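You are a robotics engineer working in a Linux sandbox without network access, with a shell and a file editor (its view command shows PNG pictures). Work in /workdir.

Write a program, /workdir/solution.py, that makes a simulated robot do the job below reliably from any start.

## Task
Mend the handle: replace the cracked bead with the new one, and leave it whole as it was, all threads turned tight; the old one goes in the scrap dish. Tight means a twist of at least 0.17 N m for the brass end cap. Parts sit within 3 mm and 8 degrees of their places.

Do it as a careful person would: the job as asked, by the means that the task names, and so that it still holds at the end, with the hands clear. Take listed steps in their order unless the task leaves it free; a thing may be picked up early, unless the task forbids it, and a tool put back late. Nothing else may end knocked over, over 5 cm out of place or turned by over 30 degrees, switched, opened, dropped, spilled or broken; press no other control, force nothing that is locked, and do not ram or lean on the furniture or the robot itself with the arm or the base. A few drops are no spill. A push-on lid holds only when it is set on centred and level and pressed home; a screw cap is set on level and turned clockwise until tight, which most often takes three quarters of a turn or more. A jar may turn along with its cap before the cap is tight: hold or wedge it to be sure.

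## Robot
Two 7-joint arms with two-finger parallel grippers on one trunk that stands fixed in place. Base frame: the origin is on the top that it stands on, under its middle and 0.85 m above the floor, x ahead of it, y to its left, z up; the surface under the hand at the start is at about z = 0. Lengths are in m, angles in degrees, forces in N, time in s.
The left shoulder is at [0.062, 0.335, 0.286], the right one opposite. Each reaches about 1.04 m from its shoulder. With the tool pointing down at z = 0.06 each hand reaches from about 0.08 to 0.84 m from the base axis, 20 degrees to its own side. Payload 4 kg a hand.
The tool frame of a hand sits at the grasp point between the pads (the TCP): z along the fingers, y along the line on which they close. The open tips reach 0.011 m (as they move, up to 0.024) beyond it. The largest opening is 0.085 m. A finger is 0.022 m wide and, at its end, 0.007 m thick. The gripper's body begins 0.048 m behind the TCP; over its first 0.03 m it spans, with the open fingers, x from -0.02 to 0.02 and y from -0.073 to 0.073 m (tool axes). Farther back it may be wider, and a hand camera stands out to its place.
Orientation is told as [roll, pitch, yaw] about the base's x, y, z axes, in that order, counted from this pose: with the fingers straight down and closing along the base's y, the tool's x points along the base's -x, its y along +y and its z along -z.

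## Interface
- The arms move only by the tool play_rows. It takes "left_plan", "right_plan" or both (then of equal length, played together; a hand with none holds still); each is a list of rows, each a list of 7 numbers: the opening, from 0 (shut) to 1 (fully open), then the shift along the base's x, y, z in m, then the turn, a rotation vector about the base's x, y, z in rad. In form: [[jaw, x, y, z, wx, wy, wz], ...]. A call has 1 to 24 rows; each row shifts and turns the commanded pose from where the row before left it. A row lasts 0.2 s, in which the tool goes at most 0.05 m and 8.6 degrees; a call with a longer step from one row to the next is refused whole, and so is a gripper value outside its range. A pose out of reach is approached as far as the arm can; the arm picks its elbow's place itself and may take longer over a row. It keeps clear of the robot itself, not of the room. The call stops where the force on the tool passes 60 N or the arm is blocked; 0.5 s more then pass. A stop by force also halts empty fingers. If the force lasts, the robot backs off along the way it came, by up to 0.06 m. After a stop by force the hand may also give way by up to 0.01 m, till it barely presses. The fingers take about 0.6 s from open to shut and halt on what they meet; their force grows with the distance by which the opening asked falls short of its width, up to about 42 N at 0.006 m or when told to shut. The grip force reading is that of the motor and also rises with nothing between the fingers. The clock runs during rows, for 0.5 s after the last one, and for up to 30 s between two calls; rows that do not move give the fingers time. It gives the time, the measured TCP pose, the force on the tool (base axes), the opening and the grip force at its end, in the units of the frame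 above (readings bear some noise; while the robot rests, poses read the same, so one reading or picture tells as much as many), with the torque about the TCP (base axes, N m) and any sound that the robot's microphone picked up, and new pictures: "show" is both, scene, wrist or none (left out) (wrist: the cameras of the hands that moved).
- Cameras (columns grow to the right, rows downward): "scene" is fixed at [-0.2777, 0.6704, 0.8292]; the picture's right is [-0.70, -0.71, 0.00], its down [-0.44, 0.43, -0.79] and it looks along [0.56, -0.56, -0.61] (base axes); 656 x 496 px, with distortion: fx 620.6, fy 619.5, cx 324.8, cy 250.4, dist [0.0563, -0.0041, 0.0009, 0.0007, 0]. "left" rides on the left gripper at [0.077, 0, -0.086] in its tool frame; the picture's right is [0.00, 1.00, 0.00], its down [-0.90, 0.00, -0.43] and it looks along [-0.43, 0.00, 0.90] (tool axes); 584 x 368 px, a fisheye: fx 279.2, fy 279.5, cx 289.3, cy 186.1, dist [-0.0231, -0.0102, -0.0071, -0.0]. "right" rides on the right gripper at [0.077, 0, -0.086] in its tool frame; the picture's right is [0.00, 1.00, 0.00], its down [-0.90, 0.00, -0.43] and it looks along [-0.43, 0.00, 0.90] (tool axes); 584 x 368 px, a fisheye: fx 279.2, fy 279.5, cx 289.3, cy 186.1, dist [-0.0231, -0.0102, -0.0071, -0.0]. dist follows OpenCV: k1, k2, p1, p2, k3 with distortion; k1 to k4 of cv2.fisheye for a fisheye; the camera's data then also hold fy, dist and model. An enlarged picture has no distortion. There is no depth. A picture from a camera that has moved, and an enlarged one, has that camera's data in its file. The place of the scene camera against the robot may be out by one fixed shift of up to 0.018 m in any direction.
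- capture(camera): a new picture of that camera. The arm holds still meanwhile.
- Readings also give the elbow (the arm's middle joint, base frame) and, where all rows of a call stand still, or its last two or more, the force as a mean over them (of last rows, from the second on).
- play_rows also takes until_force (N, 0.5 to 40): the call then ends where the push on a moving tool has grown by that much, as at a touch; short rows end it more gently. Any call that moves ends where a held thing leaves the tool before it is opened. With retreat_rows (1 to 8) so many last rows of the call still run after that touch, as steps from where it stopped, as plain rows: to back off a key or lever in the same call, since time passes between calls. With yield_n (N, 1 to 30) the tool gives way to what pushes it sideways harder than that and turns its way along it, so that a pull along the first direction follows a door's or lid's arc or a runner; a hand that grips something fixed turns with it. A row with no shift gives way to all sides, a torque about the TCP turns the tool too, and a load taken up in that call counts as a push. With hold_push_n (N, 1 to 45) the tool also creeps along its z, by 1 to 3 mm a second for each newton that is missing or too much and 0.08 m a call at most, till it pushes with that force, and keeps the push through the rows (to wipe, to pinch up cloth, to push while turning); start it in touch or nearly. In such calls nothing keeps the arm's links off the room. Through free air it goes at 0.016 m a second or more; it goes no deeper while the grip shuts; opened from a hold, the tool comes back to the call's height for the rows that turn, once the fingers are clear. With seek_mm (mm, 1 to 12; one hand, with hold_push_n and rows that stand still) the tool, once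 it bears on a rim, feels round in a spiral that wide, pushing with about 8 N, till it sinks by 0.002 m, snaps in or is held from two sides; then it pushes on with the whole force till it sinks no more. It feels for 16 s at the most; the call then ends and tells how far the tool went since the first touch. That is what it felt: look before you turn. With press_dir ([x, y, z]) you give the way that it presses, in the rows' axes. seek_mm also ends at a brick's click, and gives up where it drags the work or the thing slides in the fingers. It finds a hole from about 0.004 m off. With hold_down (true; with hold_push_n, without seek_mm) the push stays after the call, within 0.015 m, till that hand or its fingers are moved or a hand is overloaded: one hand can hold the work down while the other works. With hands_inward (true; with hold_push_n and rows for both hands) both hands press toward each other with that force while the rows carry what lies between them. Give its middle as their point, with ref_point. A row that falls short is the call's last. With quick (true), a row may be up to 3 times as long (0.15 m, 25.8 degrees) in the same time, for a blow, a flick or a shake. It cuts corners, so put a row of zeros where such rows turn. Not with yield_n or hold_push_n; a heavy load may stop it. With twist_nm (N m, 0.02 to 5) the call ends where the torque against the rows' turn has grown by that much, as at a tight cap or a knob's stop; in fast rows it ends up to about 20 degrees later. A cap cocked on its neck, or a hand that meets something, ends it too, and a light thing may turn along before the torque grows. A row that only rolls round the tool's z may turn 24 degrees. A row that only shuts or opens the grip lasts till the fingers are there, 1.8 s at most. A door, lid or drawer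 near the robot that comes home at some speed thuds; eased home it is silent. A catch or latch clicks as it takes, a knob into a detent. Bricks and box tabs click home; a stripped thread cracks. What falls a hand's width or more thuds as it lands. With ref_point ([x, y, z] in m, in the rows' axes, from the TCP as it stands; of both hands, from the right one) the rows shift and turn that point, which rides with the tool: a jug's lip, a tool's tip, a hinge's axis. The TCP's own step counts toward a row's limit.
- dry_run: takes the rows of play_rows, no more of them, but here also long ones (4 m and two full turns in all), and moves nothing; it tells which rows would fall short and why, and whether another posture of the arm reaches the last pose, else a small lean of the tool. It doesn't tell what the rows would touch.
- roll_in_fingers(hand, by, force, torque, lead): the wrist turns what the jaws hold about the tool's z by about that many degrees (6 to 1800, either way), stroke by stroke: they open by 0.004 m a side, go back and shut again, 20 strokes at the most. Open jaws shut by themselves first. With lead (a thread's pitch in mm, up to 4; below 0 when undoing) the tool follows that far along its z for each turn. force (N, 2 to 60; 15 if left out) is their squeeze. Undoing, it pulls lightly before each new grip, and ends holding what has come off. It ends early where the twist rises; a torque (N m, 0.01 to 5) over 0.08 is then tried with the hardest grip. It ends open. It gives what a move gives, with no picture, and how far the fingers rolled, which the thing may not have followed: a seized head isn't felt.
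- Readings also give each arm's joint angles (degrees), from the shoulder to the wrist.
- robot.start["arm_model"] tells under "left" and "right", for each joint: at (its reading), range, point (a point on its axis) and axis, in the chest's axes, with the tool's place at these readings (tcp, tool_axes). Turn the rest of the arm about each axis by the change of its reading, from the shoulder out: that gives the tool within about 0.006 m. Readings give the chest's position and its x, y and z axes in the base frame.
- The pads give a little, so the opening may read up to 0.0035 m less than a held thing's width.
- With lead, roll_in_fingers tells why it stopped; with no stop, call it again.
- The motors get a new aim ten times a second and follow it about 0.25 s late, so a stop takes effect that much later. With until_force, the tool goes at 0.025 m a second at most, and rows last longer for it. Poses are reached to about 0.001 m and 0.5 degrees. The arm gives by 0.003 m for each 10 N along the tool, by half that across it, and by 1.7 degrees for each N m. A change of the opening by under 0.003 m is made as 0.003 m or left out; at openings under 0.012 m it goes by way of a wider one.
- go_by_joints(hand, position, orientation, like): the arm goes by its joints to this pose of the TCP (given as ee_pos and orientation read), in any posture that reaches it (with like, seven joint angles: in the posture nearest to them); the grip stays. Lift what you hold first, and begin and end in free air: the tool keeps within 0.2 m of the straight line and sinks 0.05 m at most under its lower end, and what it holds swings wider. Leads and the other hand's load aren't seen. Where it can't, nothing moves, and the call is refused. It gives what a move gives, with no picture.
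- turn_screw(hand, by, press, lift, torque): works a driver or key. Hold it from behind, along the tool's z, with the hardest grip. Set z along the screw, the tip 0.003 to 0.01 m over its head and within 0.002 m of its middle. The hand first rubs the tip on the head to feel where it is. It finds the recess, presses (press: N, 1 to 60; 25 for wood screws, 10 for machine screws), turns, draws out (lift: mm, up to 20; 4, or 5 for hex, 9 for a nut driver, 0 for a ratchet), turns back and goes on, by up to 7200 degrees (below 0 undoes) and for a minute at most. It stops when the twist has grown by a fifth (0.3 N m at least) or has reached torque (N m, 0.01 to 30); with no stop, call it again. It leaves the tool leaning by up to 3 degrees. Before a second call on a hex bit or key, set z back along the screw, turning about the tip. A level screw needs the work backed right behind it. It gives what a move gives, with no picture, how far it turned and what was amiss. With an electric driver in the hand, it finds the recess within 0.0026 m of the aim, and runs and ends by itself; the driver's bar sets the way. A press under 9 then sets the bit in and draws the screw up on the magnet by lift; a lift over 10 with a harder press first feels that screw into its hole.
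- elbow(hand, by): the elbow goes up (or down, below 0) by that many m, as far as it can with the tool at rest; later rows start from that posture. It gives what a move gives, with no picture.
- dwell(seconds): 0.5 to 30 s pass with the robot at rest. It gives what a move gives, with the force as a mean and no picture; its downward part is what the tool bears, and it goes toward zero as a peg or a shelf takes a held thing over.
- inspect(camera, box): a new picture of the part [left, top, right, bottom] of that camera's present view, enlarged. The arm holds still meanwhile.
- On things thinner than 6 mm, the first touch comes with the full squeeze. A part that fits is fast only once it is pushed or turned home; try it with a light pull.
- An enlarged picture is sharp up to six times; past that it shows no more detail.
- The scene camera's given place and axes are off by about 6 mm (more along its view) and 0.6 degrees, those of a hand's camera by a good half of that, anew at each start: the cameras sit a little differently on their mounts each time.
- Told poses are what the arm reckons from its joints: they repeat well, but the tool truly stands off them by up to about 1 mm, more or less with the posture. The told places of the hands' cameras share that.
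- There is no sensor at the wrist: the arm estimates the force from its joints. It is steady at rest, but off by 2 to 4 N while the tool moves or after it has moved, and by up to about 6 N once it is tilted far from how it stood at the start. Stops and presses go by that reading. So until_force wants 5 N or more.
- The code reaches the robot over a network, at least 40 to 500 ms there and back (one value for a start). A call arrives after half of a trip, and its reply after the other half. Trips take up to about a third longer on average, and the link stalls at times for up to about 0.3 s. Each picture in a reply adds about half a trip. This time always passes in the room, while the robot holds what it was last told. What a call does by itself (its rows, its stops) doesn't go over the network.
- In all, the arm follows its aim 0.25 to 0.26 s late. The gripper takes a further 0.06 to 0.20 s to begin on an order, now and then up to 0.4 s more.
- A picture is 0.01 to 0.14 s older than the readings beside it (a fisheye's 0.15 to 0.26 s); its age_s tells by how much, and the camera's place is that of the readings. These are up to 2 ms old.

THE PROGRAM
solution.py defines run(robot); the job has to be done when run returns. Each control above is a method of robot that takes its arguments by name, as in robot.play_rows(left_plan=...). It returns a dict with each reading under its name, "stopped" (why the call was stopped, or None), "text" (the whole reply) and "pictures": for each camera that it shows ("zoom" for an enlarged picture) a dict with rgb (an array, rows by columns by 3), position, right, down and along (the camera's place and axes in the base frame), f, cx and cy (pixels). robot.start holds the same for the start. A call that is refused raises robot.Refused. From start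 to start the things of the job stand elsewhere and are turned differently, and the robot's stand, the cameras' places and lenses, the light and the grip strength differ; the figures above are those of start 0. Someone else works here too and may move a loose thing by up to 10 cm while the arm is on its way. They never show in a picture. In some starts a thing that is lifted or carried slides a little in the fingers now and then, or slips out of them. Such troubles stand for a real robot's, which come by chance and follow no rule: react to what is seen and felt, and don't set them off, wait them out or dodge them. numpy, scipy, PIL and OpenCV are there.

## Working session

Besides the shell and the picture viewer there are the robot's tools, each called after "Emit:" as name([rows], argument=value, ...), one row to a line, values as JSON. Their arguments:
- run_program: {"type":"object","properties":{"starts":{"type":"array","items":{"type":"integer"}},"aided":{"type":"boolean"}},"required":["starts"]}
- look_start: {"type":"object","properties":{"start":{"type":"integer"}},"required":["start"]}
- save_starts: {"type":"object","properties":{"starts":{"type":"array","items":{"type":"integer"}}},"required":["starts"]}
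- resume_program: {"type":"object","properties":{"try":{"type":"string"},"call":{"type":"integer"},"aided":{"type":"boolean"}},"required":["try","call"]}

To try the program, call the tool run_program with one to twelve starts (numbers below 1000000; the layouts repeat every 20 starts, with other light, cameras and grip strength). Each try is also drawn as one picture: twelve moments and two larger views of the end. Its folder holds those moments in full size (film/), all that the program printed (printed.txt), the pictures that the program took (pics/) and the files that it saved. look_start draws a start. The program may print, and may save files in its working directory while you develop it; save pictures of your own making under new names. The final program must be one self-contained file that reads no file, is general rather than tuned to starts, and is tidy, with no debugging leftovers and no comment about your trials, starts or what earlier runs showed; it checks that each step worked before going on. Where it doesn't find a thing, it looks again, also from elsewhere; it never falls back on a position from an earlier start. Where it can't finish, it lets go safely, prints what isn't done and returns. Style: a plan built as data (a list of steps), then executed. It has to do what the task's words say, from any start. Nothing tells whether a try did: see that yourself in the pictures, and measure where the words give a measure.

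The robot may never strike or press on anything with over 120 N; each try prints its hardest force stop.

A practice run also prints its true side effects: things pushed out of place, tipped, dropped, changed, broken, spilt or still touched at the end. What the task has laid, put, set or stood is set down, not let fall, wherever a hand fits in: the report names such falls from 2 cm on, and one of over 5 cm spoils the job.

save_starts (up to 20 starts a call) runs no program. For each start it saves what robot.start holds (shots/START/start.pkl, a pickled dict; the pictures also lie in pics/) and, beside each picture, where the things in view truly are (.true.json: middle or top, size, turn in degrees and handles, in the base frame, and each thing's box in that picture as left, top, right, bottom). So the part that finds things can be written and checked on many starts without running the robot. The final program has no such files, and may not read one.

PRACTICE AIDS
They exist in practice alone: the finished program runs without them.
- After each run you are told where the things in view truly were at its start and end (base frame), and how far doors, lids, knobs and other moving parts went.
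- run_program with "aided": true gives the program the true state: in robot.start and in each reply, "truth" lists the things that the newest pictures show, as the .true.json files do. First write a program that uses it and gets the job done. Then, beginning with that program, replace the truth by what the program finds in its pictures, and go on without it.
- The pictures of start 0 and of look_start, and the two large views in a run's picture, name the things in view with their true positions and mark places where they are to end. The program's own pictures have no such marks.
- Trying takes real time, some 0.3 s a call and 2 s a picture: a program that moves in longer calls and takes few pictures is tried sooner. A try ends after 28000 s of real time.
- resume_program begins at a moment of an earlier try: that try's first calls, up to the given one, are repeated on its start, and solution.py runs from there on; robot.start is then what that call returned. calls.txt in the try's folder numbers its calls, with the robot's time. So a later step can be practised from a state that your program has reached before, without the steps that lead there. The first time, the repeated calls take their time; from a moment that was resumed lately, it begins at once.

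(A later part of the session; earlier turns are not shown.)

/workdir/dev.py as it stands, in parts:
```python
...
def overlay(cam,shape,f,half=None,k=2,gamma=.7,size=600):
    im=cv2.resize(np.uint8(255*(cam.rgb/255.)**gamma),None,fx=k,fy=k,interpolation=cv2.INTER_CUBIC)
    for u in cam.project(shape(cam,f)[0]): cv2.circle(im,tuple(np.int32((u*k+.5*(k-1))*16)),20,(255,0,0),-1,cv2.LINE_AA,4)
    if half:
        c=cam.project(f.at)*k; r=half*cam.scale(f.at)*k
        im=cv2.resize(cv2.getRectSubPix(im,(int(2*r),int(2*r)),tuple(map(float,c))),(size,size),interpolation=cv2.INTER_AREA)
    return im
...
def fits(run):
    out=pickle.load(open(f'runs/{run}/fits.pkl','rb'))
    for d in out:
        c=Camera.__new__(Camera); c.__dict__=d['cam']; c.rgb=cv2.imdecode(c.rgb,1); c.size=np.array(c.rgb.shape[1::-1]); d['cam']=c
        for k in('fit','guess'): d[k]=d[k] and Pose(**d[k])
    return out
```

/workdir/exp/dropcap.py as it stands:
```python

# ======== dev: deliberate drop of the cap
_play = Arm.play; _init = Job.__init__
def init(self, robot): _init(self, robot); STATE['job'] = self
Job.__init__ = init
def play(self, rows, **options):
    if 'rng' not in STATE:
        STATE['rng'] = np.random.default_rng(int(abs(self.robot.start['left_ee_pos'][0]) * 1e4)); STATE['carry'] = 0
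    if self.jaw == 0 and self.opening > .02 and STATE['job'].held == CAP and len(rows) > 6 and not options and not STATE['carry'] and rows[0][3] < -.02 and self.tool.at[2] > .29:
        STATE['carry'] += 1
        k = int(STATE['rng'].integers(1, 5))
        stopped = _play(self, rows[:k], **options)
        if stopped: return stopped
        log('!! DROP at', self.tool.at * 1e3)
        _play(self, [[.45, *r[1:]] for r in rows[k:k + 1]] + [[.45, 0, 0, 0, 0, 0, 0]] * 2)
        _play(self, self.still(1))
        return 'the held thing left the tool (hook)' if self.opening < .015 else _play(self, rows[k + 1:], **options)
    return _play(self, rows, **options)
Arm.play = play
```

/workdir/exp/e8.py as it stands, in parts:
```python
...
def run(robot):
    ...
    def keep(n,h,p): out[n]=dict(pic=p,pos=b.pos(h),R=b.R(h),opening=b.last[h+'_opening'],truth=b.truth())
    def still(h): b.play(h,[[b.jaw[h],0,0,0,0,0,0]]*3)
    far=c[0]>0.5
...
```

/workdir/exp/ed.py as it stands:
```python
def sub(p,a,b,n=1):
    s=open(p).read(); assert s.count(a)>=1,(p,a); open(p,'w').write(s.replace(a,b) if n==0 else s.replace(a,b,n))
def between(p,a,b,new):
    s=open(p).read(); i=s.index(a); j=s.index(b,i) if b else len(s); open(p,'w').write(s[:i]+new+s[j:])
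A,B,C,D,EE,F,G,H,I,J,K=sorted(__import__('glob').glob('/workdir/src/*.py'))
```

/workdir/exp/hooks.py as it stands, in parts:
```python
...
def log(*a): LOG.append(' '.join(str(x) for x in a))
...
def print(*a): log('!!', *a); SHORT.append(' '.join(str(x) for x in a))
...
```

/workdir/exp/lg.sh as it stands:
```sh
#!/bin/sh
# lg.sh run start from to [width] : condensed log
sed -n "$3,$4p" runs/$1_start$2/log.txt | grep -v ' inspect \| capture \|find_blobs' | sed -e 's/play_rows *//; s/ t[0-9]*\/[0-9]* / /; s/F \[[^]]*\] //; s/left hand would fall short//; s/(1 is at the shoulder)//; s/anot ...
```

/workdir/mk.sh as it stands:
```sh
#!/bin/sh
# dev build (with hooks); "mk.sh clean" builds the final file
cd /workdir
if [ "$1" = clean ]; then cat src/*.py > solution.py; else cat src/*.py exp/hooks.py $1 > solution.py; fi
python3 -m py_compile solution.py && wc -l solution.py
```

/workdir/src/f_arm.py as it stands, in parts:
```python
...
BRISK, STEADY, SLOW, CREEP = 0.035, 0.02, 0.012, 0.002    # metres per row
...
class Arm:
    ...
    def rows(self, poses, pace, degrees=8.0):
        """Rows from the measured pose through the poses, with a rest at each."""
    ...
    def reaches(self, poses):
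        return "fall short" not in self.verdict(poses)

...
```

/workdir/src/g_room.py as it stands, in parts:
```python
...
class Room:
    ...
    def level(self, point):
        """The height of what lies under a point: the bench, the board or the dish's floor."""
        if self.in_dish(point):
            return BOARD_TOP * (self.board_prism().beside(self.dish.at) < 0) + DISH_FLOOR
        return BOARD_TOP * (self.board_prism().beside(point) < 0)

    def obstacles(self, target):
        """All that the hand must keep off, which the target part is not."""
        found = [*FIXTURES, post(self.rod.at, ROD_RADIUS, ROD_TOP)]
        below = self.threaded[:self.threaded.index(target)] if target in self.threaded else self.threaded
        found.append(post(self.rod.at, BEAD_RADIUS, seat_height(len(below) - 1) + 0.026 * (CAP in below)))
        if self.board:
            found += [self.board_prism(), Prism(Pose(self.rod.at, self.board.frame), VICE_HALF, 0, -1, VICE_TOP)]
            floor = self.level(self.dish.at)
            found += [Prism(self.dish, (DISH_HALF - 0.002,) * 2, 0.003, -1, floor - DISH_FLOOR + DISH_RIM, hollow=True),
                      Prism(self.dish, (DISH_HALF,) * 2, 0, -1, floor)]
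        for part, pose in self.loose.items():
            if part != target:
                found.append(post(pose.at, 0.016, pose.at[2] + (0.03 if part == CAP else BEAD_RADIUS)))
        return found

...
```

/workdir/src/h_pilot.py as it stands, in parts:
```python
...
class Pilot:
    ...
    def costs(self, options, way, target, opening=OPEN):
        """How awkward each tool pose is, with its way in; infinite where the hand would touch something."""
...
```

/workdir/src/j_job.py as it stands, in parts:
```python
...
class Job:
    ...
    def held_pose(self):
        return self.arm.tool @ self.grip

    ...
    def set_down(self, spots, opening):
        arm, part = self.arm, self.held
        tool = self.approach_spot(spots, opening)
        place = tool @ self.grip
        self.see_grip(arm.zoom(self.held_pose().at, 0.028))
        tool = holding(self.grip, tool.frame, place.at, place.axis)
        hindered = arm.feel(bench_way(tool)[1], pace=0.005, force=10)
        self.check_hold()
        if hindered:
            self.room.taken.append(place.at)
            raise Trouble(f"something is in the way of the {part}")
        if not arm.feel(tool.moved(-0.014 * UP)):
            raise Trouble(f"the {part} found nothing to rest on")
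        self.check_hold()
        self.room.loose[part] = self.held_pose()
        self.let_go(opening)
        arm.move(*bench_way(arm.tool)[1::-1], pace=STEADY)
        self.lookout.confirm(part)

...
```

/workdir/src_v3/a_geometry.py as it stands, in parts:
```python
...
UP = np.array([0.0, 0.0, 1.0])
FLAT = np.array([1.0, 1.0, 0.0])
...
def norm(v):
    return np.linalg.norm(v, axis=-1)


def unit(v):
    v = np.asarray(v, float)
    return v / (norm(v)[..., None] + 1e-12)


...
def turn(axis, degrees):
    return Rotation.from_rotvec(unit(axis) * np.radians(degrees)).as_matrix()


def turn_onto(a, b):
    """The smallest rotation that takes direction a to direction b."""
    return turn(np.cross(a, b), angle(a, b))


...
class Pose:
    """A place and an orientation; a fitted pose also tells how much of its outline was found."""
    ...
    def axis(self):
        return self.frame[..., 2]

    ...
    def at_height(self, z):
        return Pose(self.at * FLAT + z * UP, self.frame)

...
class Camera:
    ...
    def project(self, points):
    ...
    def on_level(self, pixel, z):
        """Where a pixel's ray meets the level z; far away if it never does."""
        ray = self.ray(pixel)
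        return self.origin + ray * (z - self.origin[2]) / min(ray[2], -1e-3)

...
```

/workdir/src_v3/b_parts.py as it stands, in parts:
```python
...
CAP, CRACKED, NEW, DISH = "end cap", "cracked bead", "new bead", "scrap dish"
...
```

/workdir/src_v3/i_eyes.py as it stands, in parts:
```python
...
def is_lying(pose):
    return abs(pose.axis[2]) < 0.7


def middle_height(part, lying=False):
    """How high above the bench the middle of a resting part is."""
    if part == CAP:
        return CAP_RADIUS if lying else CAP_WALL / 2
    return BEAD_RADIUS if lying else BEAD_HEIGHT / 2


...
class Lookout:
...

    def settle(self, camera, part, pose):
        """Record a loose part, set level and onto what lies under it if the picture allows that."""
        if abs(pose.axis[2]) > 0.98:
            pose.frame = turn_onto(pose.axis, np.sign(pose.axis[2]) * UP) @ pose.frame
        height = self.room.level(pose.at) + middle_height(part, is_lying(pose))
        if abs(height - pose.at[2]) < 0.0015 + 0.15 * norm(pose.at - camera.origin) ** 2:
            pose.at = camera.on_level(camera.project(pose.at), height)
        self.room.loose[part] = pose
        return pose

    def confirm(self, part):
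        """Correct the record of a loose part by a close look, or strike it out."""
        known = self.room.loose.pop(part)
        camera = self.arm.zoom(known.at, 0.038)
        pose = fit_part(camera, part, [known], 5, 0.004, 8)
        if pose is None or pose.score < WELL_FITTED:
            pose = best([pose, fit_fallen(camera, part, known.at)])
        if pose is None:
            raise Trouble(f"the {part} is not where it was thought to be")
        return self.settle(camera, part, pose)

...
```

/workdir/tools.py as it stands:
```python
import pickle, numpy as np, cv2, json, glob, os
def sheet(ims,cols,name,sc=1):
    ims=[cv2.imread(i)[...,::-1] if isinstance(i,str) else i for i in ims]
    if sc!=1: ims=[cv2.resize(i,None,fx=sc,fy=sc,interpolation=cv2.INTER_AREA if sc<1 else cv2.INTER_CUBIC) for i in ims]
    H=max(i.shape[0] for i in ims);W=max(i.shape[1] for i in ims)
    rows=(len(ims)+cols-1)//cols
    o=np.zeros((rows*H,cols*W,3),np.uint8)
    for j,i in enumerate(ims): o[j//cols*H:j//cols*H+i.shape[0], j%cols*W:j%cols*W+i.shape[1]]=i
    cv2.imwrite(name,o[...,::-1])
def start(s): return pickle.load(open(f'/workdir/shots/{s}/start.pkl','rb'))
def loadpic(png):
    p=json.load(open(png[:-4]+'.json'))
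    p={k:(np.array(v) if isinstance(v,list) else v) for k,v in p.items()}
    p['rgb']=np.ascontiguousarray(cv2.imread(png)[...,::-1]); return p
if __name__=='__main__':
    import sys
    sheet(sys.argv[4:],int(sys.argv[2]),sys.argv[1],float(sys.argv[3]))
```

View /workdir/runs/017_start38/film.png

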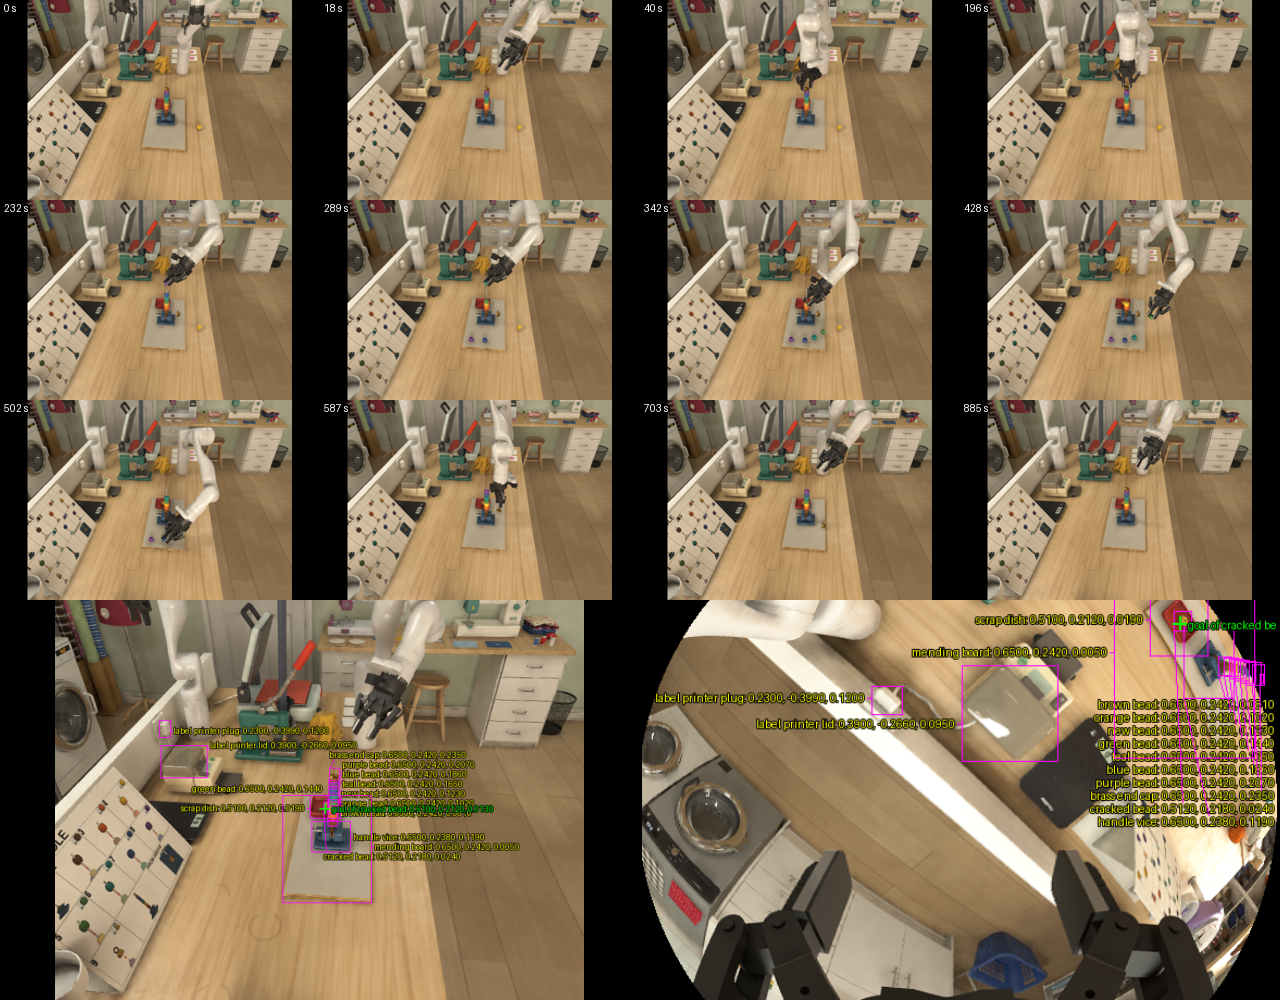

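```bash
cd /workdir && for s in 38 25 20 21 23 34; do echo "--- $s"; grep -n '^==\|!!\|fit_part end cap' runs/017_start$s/log.txt | awk '/DROP/{f=1} f' | grep -v 'None' | grep -A3 'DROP\|search end cap\|fetch end cap' | grep 'fit_part\|fetch' | sed 's/  */ /g' | cut -c1-130 | head -4; done; echo; exp/lg.sh 017 38 356 470 125
```

```text
--- 38
73: fit_part end cap [600.5 308.2 12.6] ax[0. 1.] s0.87 yaw42 true [600. 310. 26.] tilt 0 yaw -138.0
355:== fetch end cap
364: fit_part end cap [600.2 309.1 13.3] ax[-0.8 0.6] s0.84 yaw43 true [600. 310. 26.] tilt 0 yaw -138.0
368: fit_part end cap [599.8 309.2 13.5] ax[-0.5 0.4] s0.82 yaw43 true [600. 310. 26.] tilt 0 yaw -138.0
--- 25
69: fit_part end cap [118.2 -92.8 13.2] ax[0. 1.3] s0.86 yaw-23 true [119. -92. 26.] tilt 0 yaw -24.0
381:== fetch end cap
387: fit_part end cap [118.9 -92.7 14.2] ax[0.2 0.1] s0.85 yaw-24 true [119. -92. 26.] tilt 0 yaw -24.0
391: fit_part end cap [119. -92.6 14.2] ax[0.3 0.5] s0.84 yaw-24 true [119. -92. 26.] tilt 0 yaw -24.0
--- 20
62: fit_part end cap [114.3 -72.2 13.3] ax[2. 1.2] s0.82 yaw-40 true [115. -72. 26.] tilt 0 yaw -38.0
356:== fetch end cap
362: fit_part end cap [114.8 -72.1 14.2] ax[-0.1 0.4] s0.86 yaw-38 true [115. -72. 26.] tilt 0 yaw -38.0
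366: fit_part end cap [115.2 -71.8 14.3] ax[0.2 0.4] s0.87 yaw-39 true [115. -72. 26.] tilt 0 yaw -38.0
--- 21
73: fit_part end cap [ 133.3 -111.4 11.9] ax[1.6 0.9] s0.83 yaw-41 true [ 135. -113. 26.] tilt 0 yaw -40.0
366:== fetch end cap
371: fit_part end cap [ 133.9 -111.4 13.3] ax[ 0. -0.2] s0.84 yaw-40 true [ 135. -113. 26.] tilt 0 yaw -40.0
375: fit_part end cap [ 133.8 -111.5 12.9] ax[ 0.5 -0. ] s0.84 yaw-40 true [ 135. -113. 26.] tilt 0 yaw -40.0
--- 23
69: fit_part end cap [ 138.4 -114.6 13.5] ax[-0.1 -0.4] s0.82 yaw-44 true [ 140. -116. 26.] tilt 0 yaw -44.0
365:== fetch end cap
370: fit_part end cap [ 138.3 -115.5 13.8] ax[ 0.2 -0.3] s0.84 yaw-44 true [ 140. -116. 26.] tilt 0 yaw -44.0
374: fit_part end cap [ 138.8 -115.9 13.8] ax[ 0.4 -0.3] s0.82 yaw-44 true [ 140. -116. 26.] tilt 0 yaw -44.0
--- 34
67: fit_part end cap [110.2 -91. 12. ] ax[1.4 1.4] s0.85 yaw-34 true [111. -91. 26.] tilt 0 yaw -34.0
367:== fetch end cap
373: fit_part end cap [110.9 -91. 13.6] ax[0.4 0.1] s0.85 yaw-34 true [111. -91. 26.] tilt 0 yaw -34.0
377: fit_part end cap [110.9 -90.8 13.4] ax[0.1 0.1] s0.88 yaw-33 true [111. -91. 26.] tilt 0 yaw -34.0

348 [645 248 299] (h-60 l50) op42 el0.65 q [ 89 -58 61 105] 
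351 [634 264 299] (h-30 l37) op42 el0.66 q [ 83 -46 66 50] 
353 [623 278 299] (h3 l25) op41 el0.65 q [ 76 -38 73 0] 
355 [611. 293 299] (h56 l12) op41 el0.64 q [ 70 -31 80 -48] 
357 [601 308 299] (h110 l0) op42 el0.61 q [ 63 -29 89 -92] 
358 elbow {'by': np.float64(0.02905507373680738)} [601. 309. 299] (h110 l0) op42 el0.64 q [ 63 -8 85 -106] 
360 [600 308. 129] (h110 l0) op42 el0.60 q [ 81 -11 59 -103] 
 fit_part end cap [600 309 13] ax[-0 0] s0.84 yaw43 true [600. 310. 26.] tilt 0 yaw -138.0
364 [600 309 130] (h110 l0) op42 el0.60 q [ 81 -11 59 -103] 
365 [599 309 49] (h110 l0) op41 el0.57 q [ 86 -13 48 -101] 
 fit_part end cap [599 309 13] ax[-0 0] s0.82 yaw43 true [600. 310. 26.] tilt 0 yaw -138.0
367 {'until_force': 8} [599 309 35. ] (h110 l0) op41 el0.56 q [ 86 -13 46 -101] 
368 [599 309 35] (h110 l0) op24 el0.56 q [ 86 -13 46 -101] 
369 [600 309 106] (h109 l0) op0 el0.59 q [ 83 -12 55 -102] stopped in row 6 (left hand): the held thing left the tool
!! put the end cap on the rod: stopped in row 6 (left hand): the held thing left the tool
== recover
370 [600 309 106] (h110 l0) op0 el0.59 q [ 83 -12 55 -102] 
371 [600 309 106] (h110 l0) op42 el0.59 q [ 83 -12 55 -102] 
372 [600 309 300] (h110 l0) op42 el0.64 q [ 63 -9 84 -105] 
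== search end cap
 fit_part end cap [573. 312 18] ax[-50 -31] s0.63 yaw-43 true [563. 309. 18.] tilt 113 yaw -56.0
== fetch end cap
375 [600 309 300] (h110 l0) op42 el0.64 q [ 63 -9 84 -105] 
378 [565. 285 300] (h66 l24) op42 el0.68 q [ 89 17 61 -93] 
380 [527 263. 300] (h38 l47) op42 el0.69 q [106 50 59 -96] 
382 [527 263 107] (h38 l47) op42 el0.60 q [ 118 68 37 -131] 
 fit_part end cap [570 314 21] ax[-53 -28] s0.74 yaw-49 true [563. 309. 18.] tilt 113 yaw -56.0
 fit_part end cap [570 315 21] ax[-55 -26] s0.64 yaw-70 true [563. 309. 18.] tilt 113 yaw -56.0
386 [523 267 108] (h34 l47) op42 el0.61 q [ 122 75 33 -134] 
387 [565 307 52] (h34 l47) op42 el0.55 q [ 119 93 24 -151] 
 fit_part end cap [571 315 22] ax[-53 -27] s0.72 yaw-59 true [563. 309. 18.] tilt 113 yaw -56.0
 fit_part end cap None true [563. 309. 18.] tilt 113 yaw -56.0
389 {'until_force': 8} [566 307 39] (h34 l47) op42 el0.54 q [ 119 96 24 -154] 
390 [566 307 39] (h34 l47) op24 el0.54 q [ 119 96 25 -154] 
391 [523 268 109] (h34 l46) op24 el0.61 q [ 122 75 32 -134] 
== set_aside
393 [523 268 300. ] (h34 l46) op24 el0.69 q [110 52 55 -94] 
395 [562 308 299] (h50 l39) op24 el0.70 q [ 114 34 27 -104] 
397 [601 348 299] (h58 l39) op24 el0.70 q [108 -31 27 -68] 
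399 [639 387 301. ] (h-77 l46) op24 el0.66 q [ 92 -51 53 -85] 
401 [639 387 100] (h-46 l47) op24 el0.58 q [104 -72 32 -47] 
 fit_part end cap [652 376 93] ax[ 16. -14] s0.72 yaw58 true [657. 373. 105.] tilt 24 yaw 56.0
 see_grip end cap [-6 0 17] ax[-68 -1] s0.72
403 {'until_force': 10} [684 348 45] (h-55 l49) op24 el0.52 q [ 99 -82 25 -38] 
404 {'until_force': 6} [684 349 32. ] (h-56 l48) op24 el0.51 q [ 98 -82 26 -36] TOUCH10; the commanded pose now lies on the r
405 [684 349 32. ] (h-56 l48) op42 el0.51 q [ 98 -82 26 -36] 
406 [638 388 100] (h-56 l48) op42 el0.57 q [104 -74 33 -45] 
 fit_part end cap None true [694. 344. 26.] tilt 0 yaw 57.0
 fit_part end cap None true [694. 344. 26.] tilt 0 yaw 57.0
!! put the end cap on the rod: the end cap is not where it was thought to be
== recover
408 [638 388 100] (h-56 l48) op42 el0.57 q [104 -74 33 -45] 
409 [638 388 100] (h-56 l48) op42 el0.57 q [104 -74 33 -45] 
410 [639. 388 299] (h-55 l48) op42 el0.66 q [ 94 -54 52 -81] 
== search end cap
 fit_part end cap None true [694. 344. 26.] tilt 0 yaw 57.0
 fit_part end cap None true [694. 344. 26.] tilt 0 yaw 57.0
== spot_on_rod end cap
413 dry : row 1, 2 (row 1: joint 7 at its end ; short by 0.035 m and 66 degrees; AP)
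415 [625 369 304] (h23 l50) op42 el0.66 q [ 96 -52 50 -35] 
417 [613 353 310] (h6 l52) op42 el0.66 q [ 98 -50 49 9] 
419 [600 333 315] (h-18 l53) op42 el0.66 q [101 -48 45 55] 
421 [586 315 319] (h-50 l55) op42 el0.65 q [103 -43 42 98] 
422 elbow {'by': np.float64(0.027387849378347595)} [586 315 319] (h-50 l55) op42 el0.68 q [104 -59 53 110] 
424 [587 315 320] (h-50 l55) op42 el0.68 q [104 -59 53 110] 
 fit_part end cap None true [694. 344. 26.] tilt 0 yaw 57.0
429 [691 315 320] (h-40 l40) op42 el0.66 q [ 81 -45 54 76] 
431 [691 315 319] (h-40 l40) op42 el0.66 q [ 81 -45 55 76] 
 fit_part end cap [693. 343 11] ax[-0 -2] s0.93 yaw56 true [694. 344. 26.] tilt 0 yaw 57.0
== fetch end cap
434 [691 315 319] (h-40 l40) op42 el0.66 q [ 81 -45 55 76] 
437 [692 343 300. ] (h-70 l0) op42 el0.56 q [ 31 -12 99 75] 
439 [693 344 129] (h-71 l0) op42 el0.54 q [ 55 -13 72 79] 
 fit_part end cap [692 343 13] ax[-0. -0] s0.85 yaw57 true [694. 344. 26.] tilt 0 yaw 57.0
443 [693 344. 130. ] (h-70 l0) op42 el0.54 q [ 55 -13 72 78] 
444 [692 343. 49] (h-69 l0) op42 el0.51 q [ 61 -13 61 79] 
 fit_part end cap [693. 343 13] ax[ 0 -0] s0.87 yaw57 true [694. 344. 26.] tilt 0 yaw 57.0
446 {'until_force': 8} [692 343 34] (h-70 l0) op42 el0.50 q [ 61 -14 60 80] 
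447 [692 343 35. ] (h-70 l0) op24 el0.50 q [ 61 -14 60 80] 
448 [692 343 129. ] (h-70 l0) op24 el0.54 q [ 57 -12 71 78] 
== screw_on
450 [692 343 301] (h-70 l0) op24 el0.56 q [ 30 -12 100 75] 
452 [648 241 299] (h-103 l0) op24 el0.60 q [46 -5 91 98] 
454 [649 241 284] (h-103 l1) op24 el0.60 q [48 -6 89 98] 
 fit_part end cap [649 242 263] ax[ 0 -0. ] s0.78 yaw24 true [650. 242. 276.] tilt 0 yaw 24.0
 see_grip end cap [-0 0 21] ax[ 0 -0] s0.78
 fit_tip [649 241 228] ax[ 0. -0.] s0.85 near [648 242 229. ]
```

```bash
cd /workdir && python3 - <<'E'
exec(open('dev.py').read())
F=fits('017_start38'); ims=[]
for d in F:
    if 386<=d['n']<=413 and d['part']==CAP:
        f=d['fit'] or d['guess']; print(d['n'],d['fit'] and round(d['fit'].score,2),d['cam'].origin*1e3,d['guess'].at*1e3)
        ims.append(cv2.resize(overlay(d['cam'],cap_shape,f,k=1),(420,420)))
ims=ims[:8]; ims+=[ims[0]*0]*(8-len(ims))
cv2.imwrite('view/cap38.png',np.vstack([np.hstack(ims[:4]),np.hstack(ims[4:])])[...,::-1])
E
```

```text
388 0.72 [572.46 291.31 158.81] [570.84 314.52  21.57]
388 None [572.46 291.31 158.81] [569.09 312.77  17.57]
402 0.72 [557.82 456.86 100.11] [653.91 375.1   93.39]
407 None [556.74 458.26  96.13] [697.52 338.93  25.57]
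407 None [556.74 458.26  96.13] [675.52 354.05  21.57]
412 None [557.17 458.4  295.13] [669.67 198.77  12.  ]
412 None [557.17 458.4  295.13] [645.67 254.67  72.5 ]
```

View /workdir/view/cap38.png

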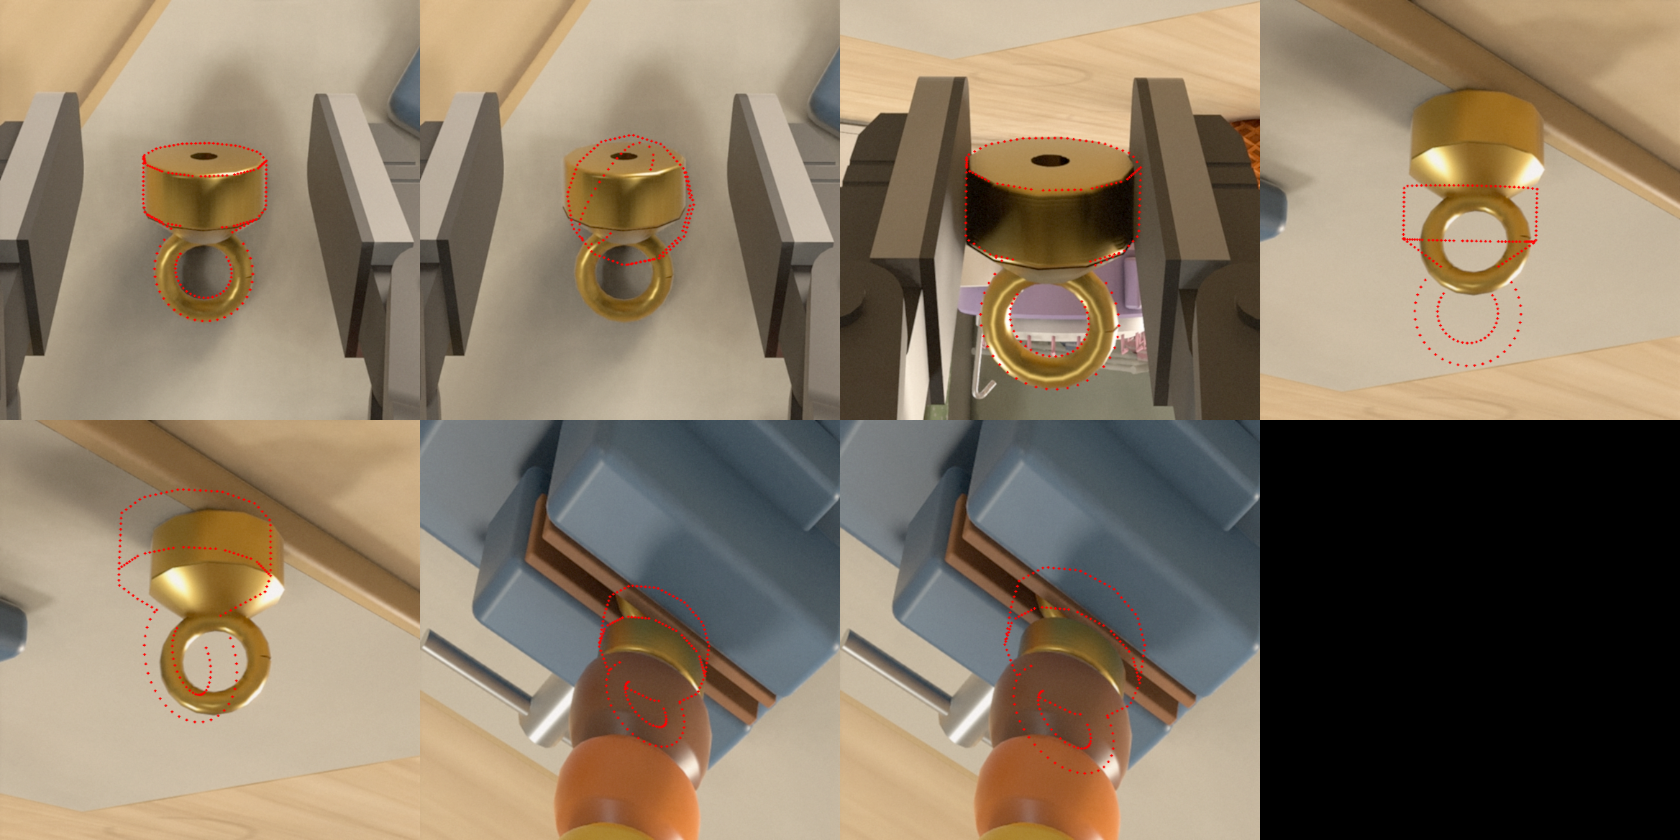

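```bash
cd /workdir && python3 - <<'E'
exec(open('exp/ed.py').read())
sub(G,'''    def obstacles(self, target):''','''    def rested(self, part, pose):
        """Where a part comes to rest when it is let go just above the bench."""
        frame = pose.frame if is_lying(pose) else turn_onto(pose.axis, np.sign(pose.axis[2]) * UP) @ pose.frame
        return Pose(pose.at, frame).at_height(self.level(pose.at) + middle_height(part, is_lying(pose)))

    def obstacles(self, target):''')
sub(J,"        self.room.loose[part] = self.held_pose()\n","        self.room.loose[part] = self.room.rested(part, self.held_pose())\n")
between(I,"    def settle(","    def confirm(",'''    def settle(self, camera, part, pose):
        """Record a loose part, set level and onto what lies under it if the picture allows that."""
        rested = self.room.rested(part, pose)
        if abs(pose.axis[2]) > 0.98:
            pose.frame = rested.frame
        if norm(rested.at - pose.at) < 0.0015 + 0.15 * norm(pose.at - camera.origin) ** 2:
            pose.at = camera.on_level(camera.project(pose.at), rested.at[2])
        self.room.loose[part] = pose
        return pose

''')
sub('exp/dropcap.py',"        log('!! DROP at'","""        out = unit((self.tool.at - STATE['job'].room.rod.at) * FLAT); t = Pose(self.tool.at, turn(np.cross(out, UP), -65) @ self.tool.frame)
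        if self.reaches([t]): _play(self, self.rows([t], BRISK))
        log('!! DROP at'""")
sub('exp/dropcap.py',"*r[1:]] for r in rows[k:k + 1]]","0,0,0,0,0,0]]")
E
cat exp/dropcap.py | tail -12; ./mk.sh exp/dropcap.py; python3 - <<'E'
exec(open('/workdir/src/a_geometry.py').read())
out=np.array([1.,0,0]); print(turn(np.cross(out,UP),-65)@np.array([0,0,-1.]))
E
```

```text
        STATE['carry'] += 1
        k = int(STATE['rng'].integers(1, 5))
        stopped = _play(self, rows[:k], **options)
        if stopped: return stopped
        out = unit((self.tool.at - STATE['job'].room.rod.at) * FLAT); t = Pose(self.tool.at, turn(np.cross(out, UP), -65) @ self.tool.frame)
        if self.reaches([t]): _play(self, self.rows([t], BRISK))
        log('!! DROP at', self.tool.at * 1e3)
        _play(self, [[.45, 0,0,0,0,0,0]] + [[.45, 0, 0, 0, 0, 0, 0]] * 2)
        _play(self, self.still(1))
        return 'the held thing left the tool (hook)' if self.opening < .015 else _play(self, rows[k + 1:], **options)
    return _play(self, rows, **options)
Arm.play = play
1562 solution.py
[-0.90630779  0.         -0.42261826]
```

```bash
cd /workdir && python3 - <<'E'
exec(open('exp/ed.py').read())
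between('exp/dropcap.py',"        out = unit(","        log('!! DROP at'","""        ts = [Pose(self.tool.at, turn(turn(UP, h)[:, 0], 70) @ self.tool.frame) for h in range(0, 360, 20)]
        cs = STATE['job'].pilot.costs(ts, lambda t: [t], CAP)
        for i in np.argsort(cs)[:5]:
            if cs[i] < 8 and self.reaches([ts[i]]): _play(self, self.rows([ts[i]], BRISK)); break
""")
E
./mk.sh exp/dropcap.py
```

```text
1564 solution.py
```

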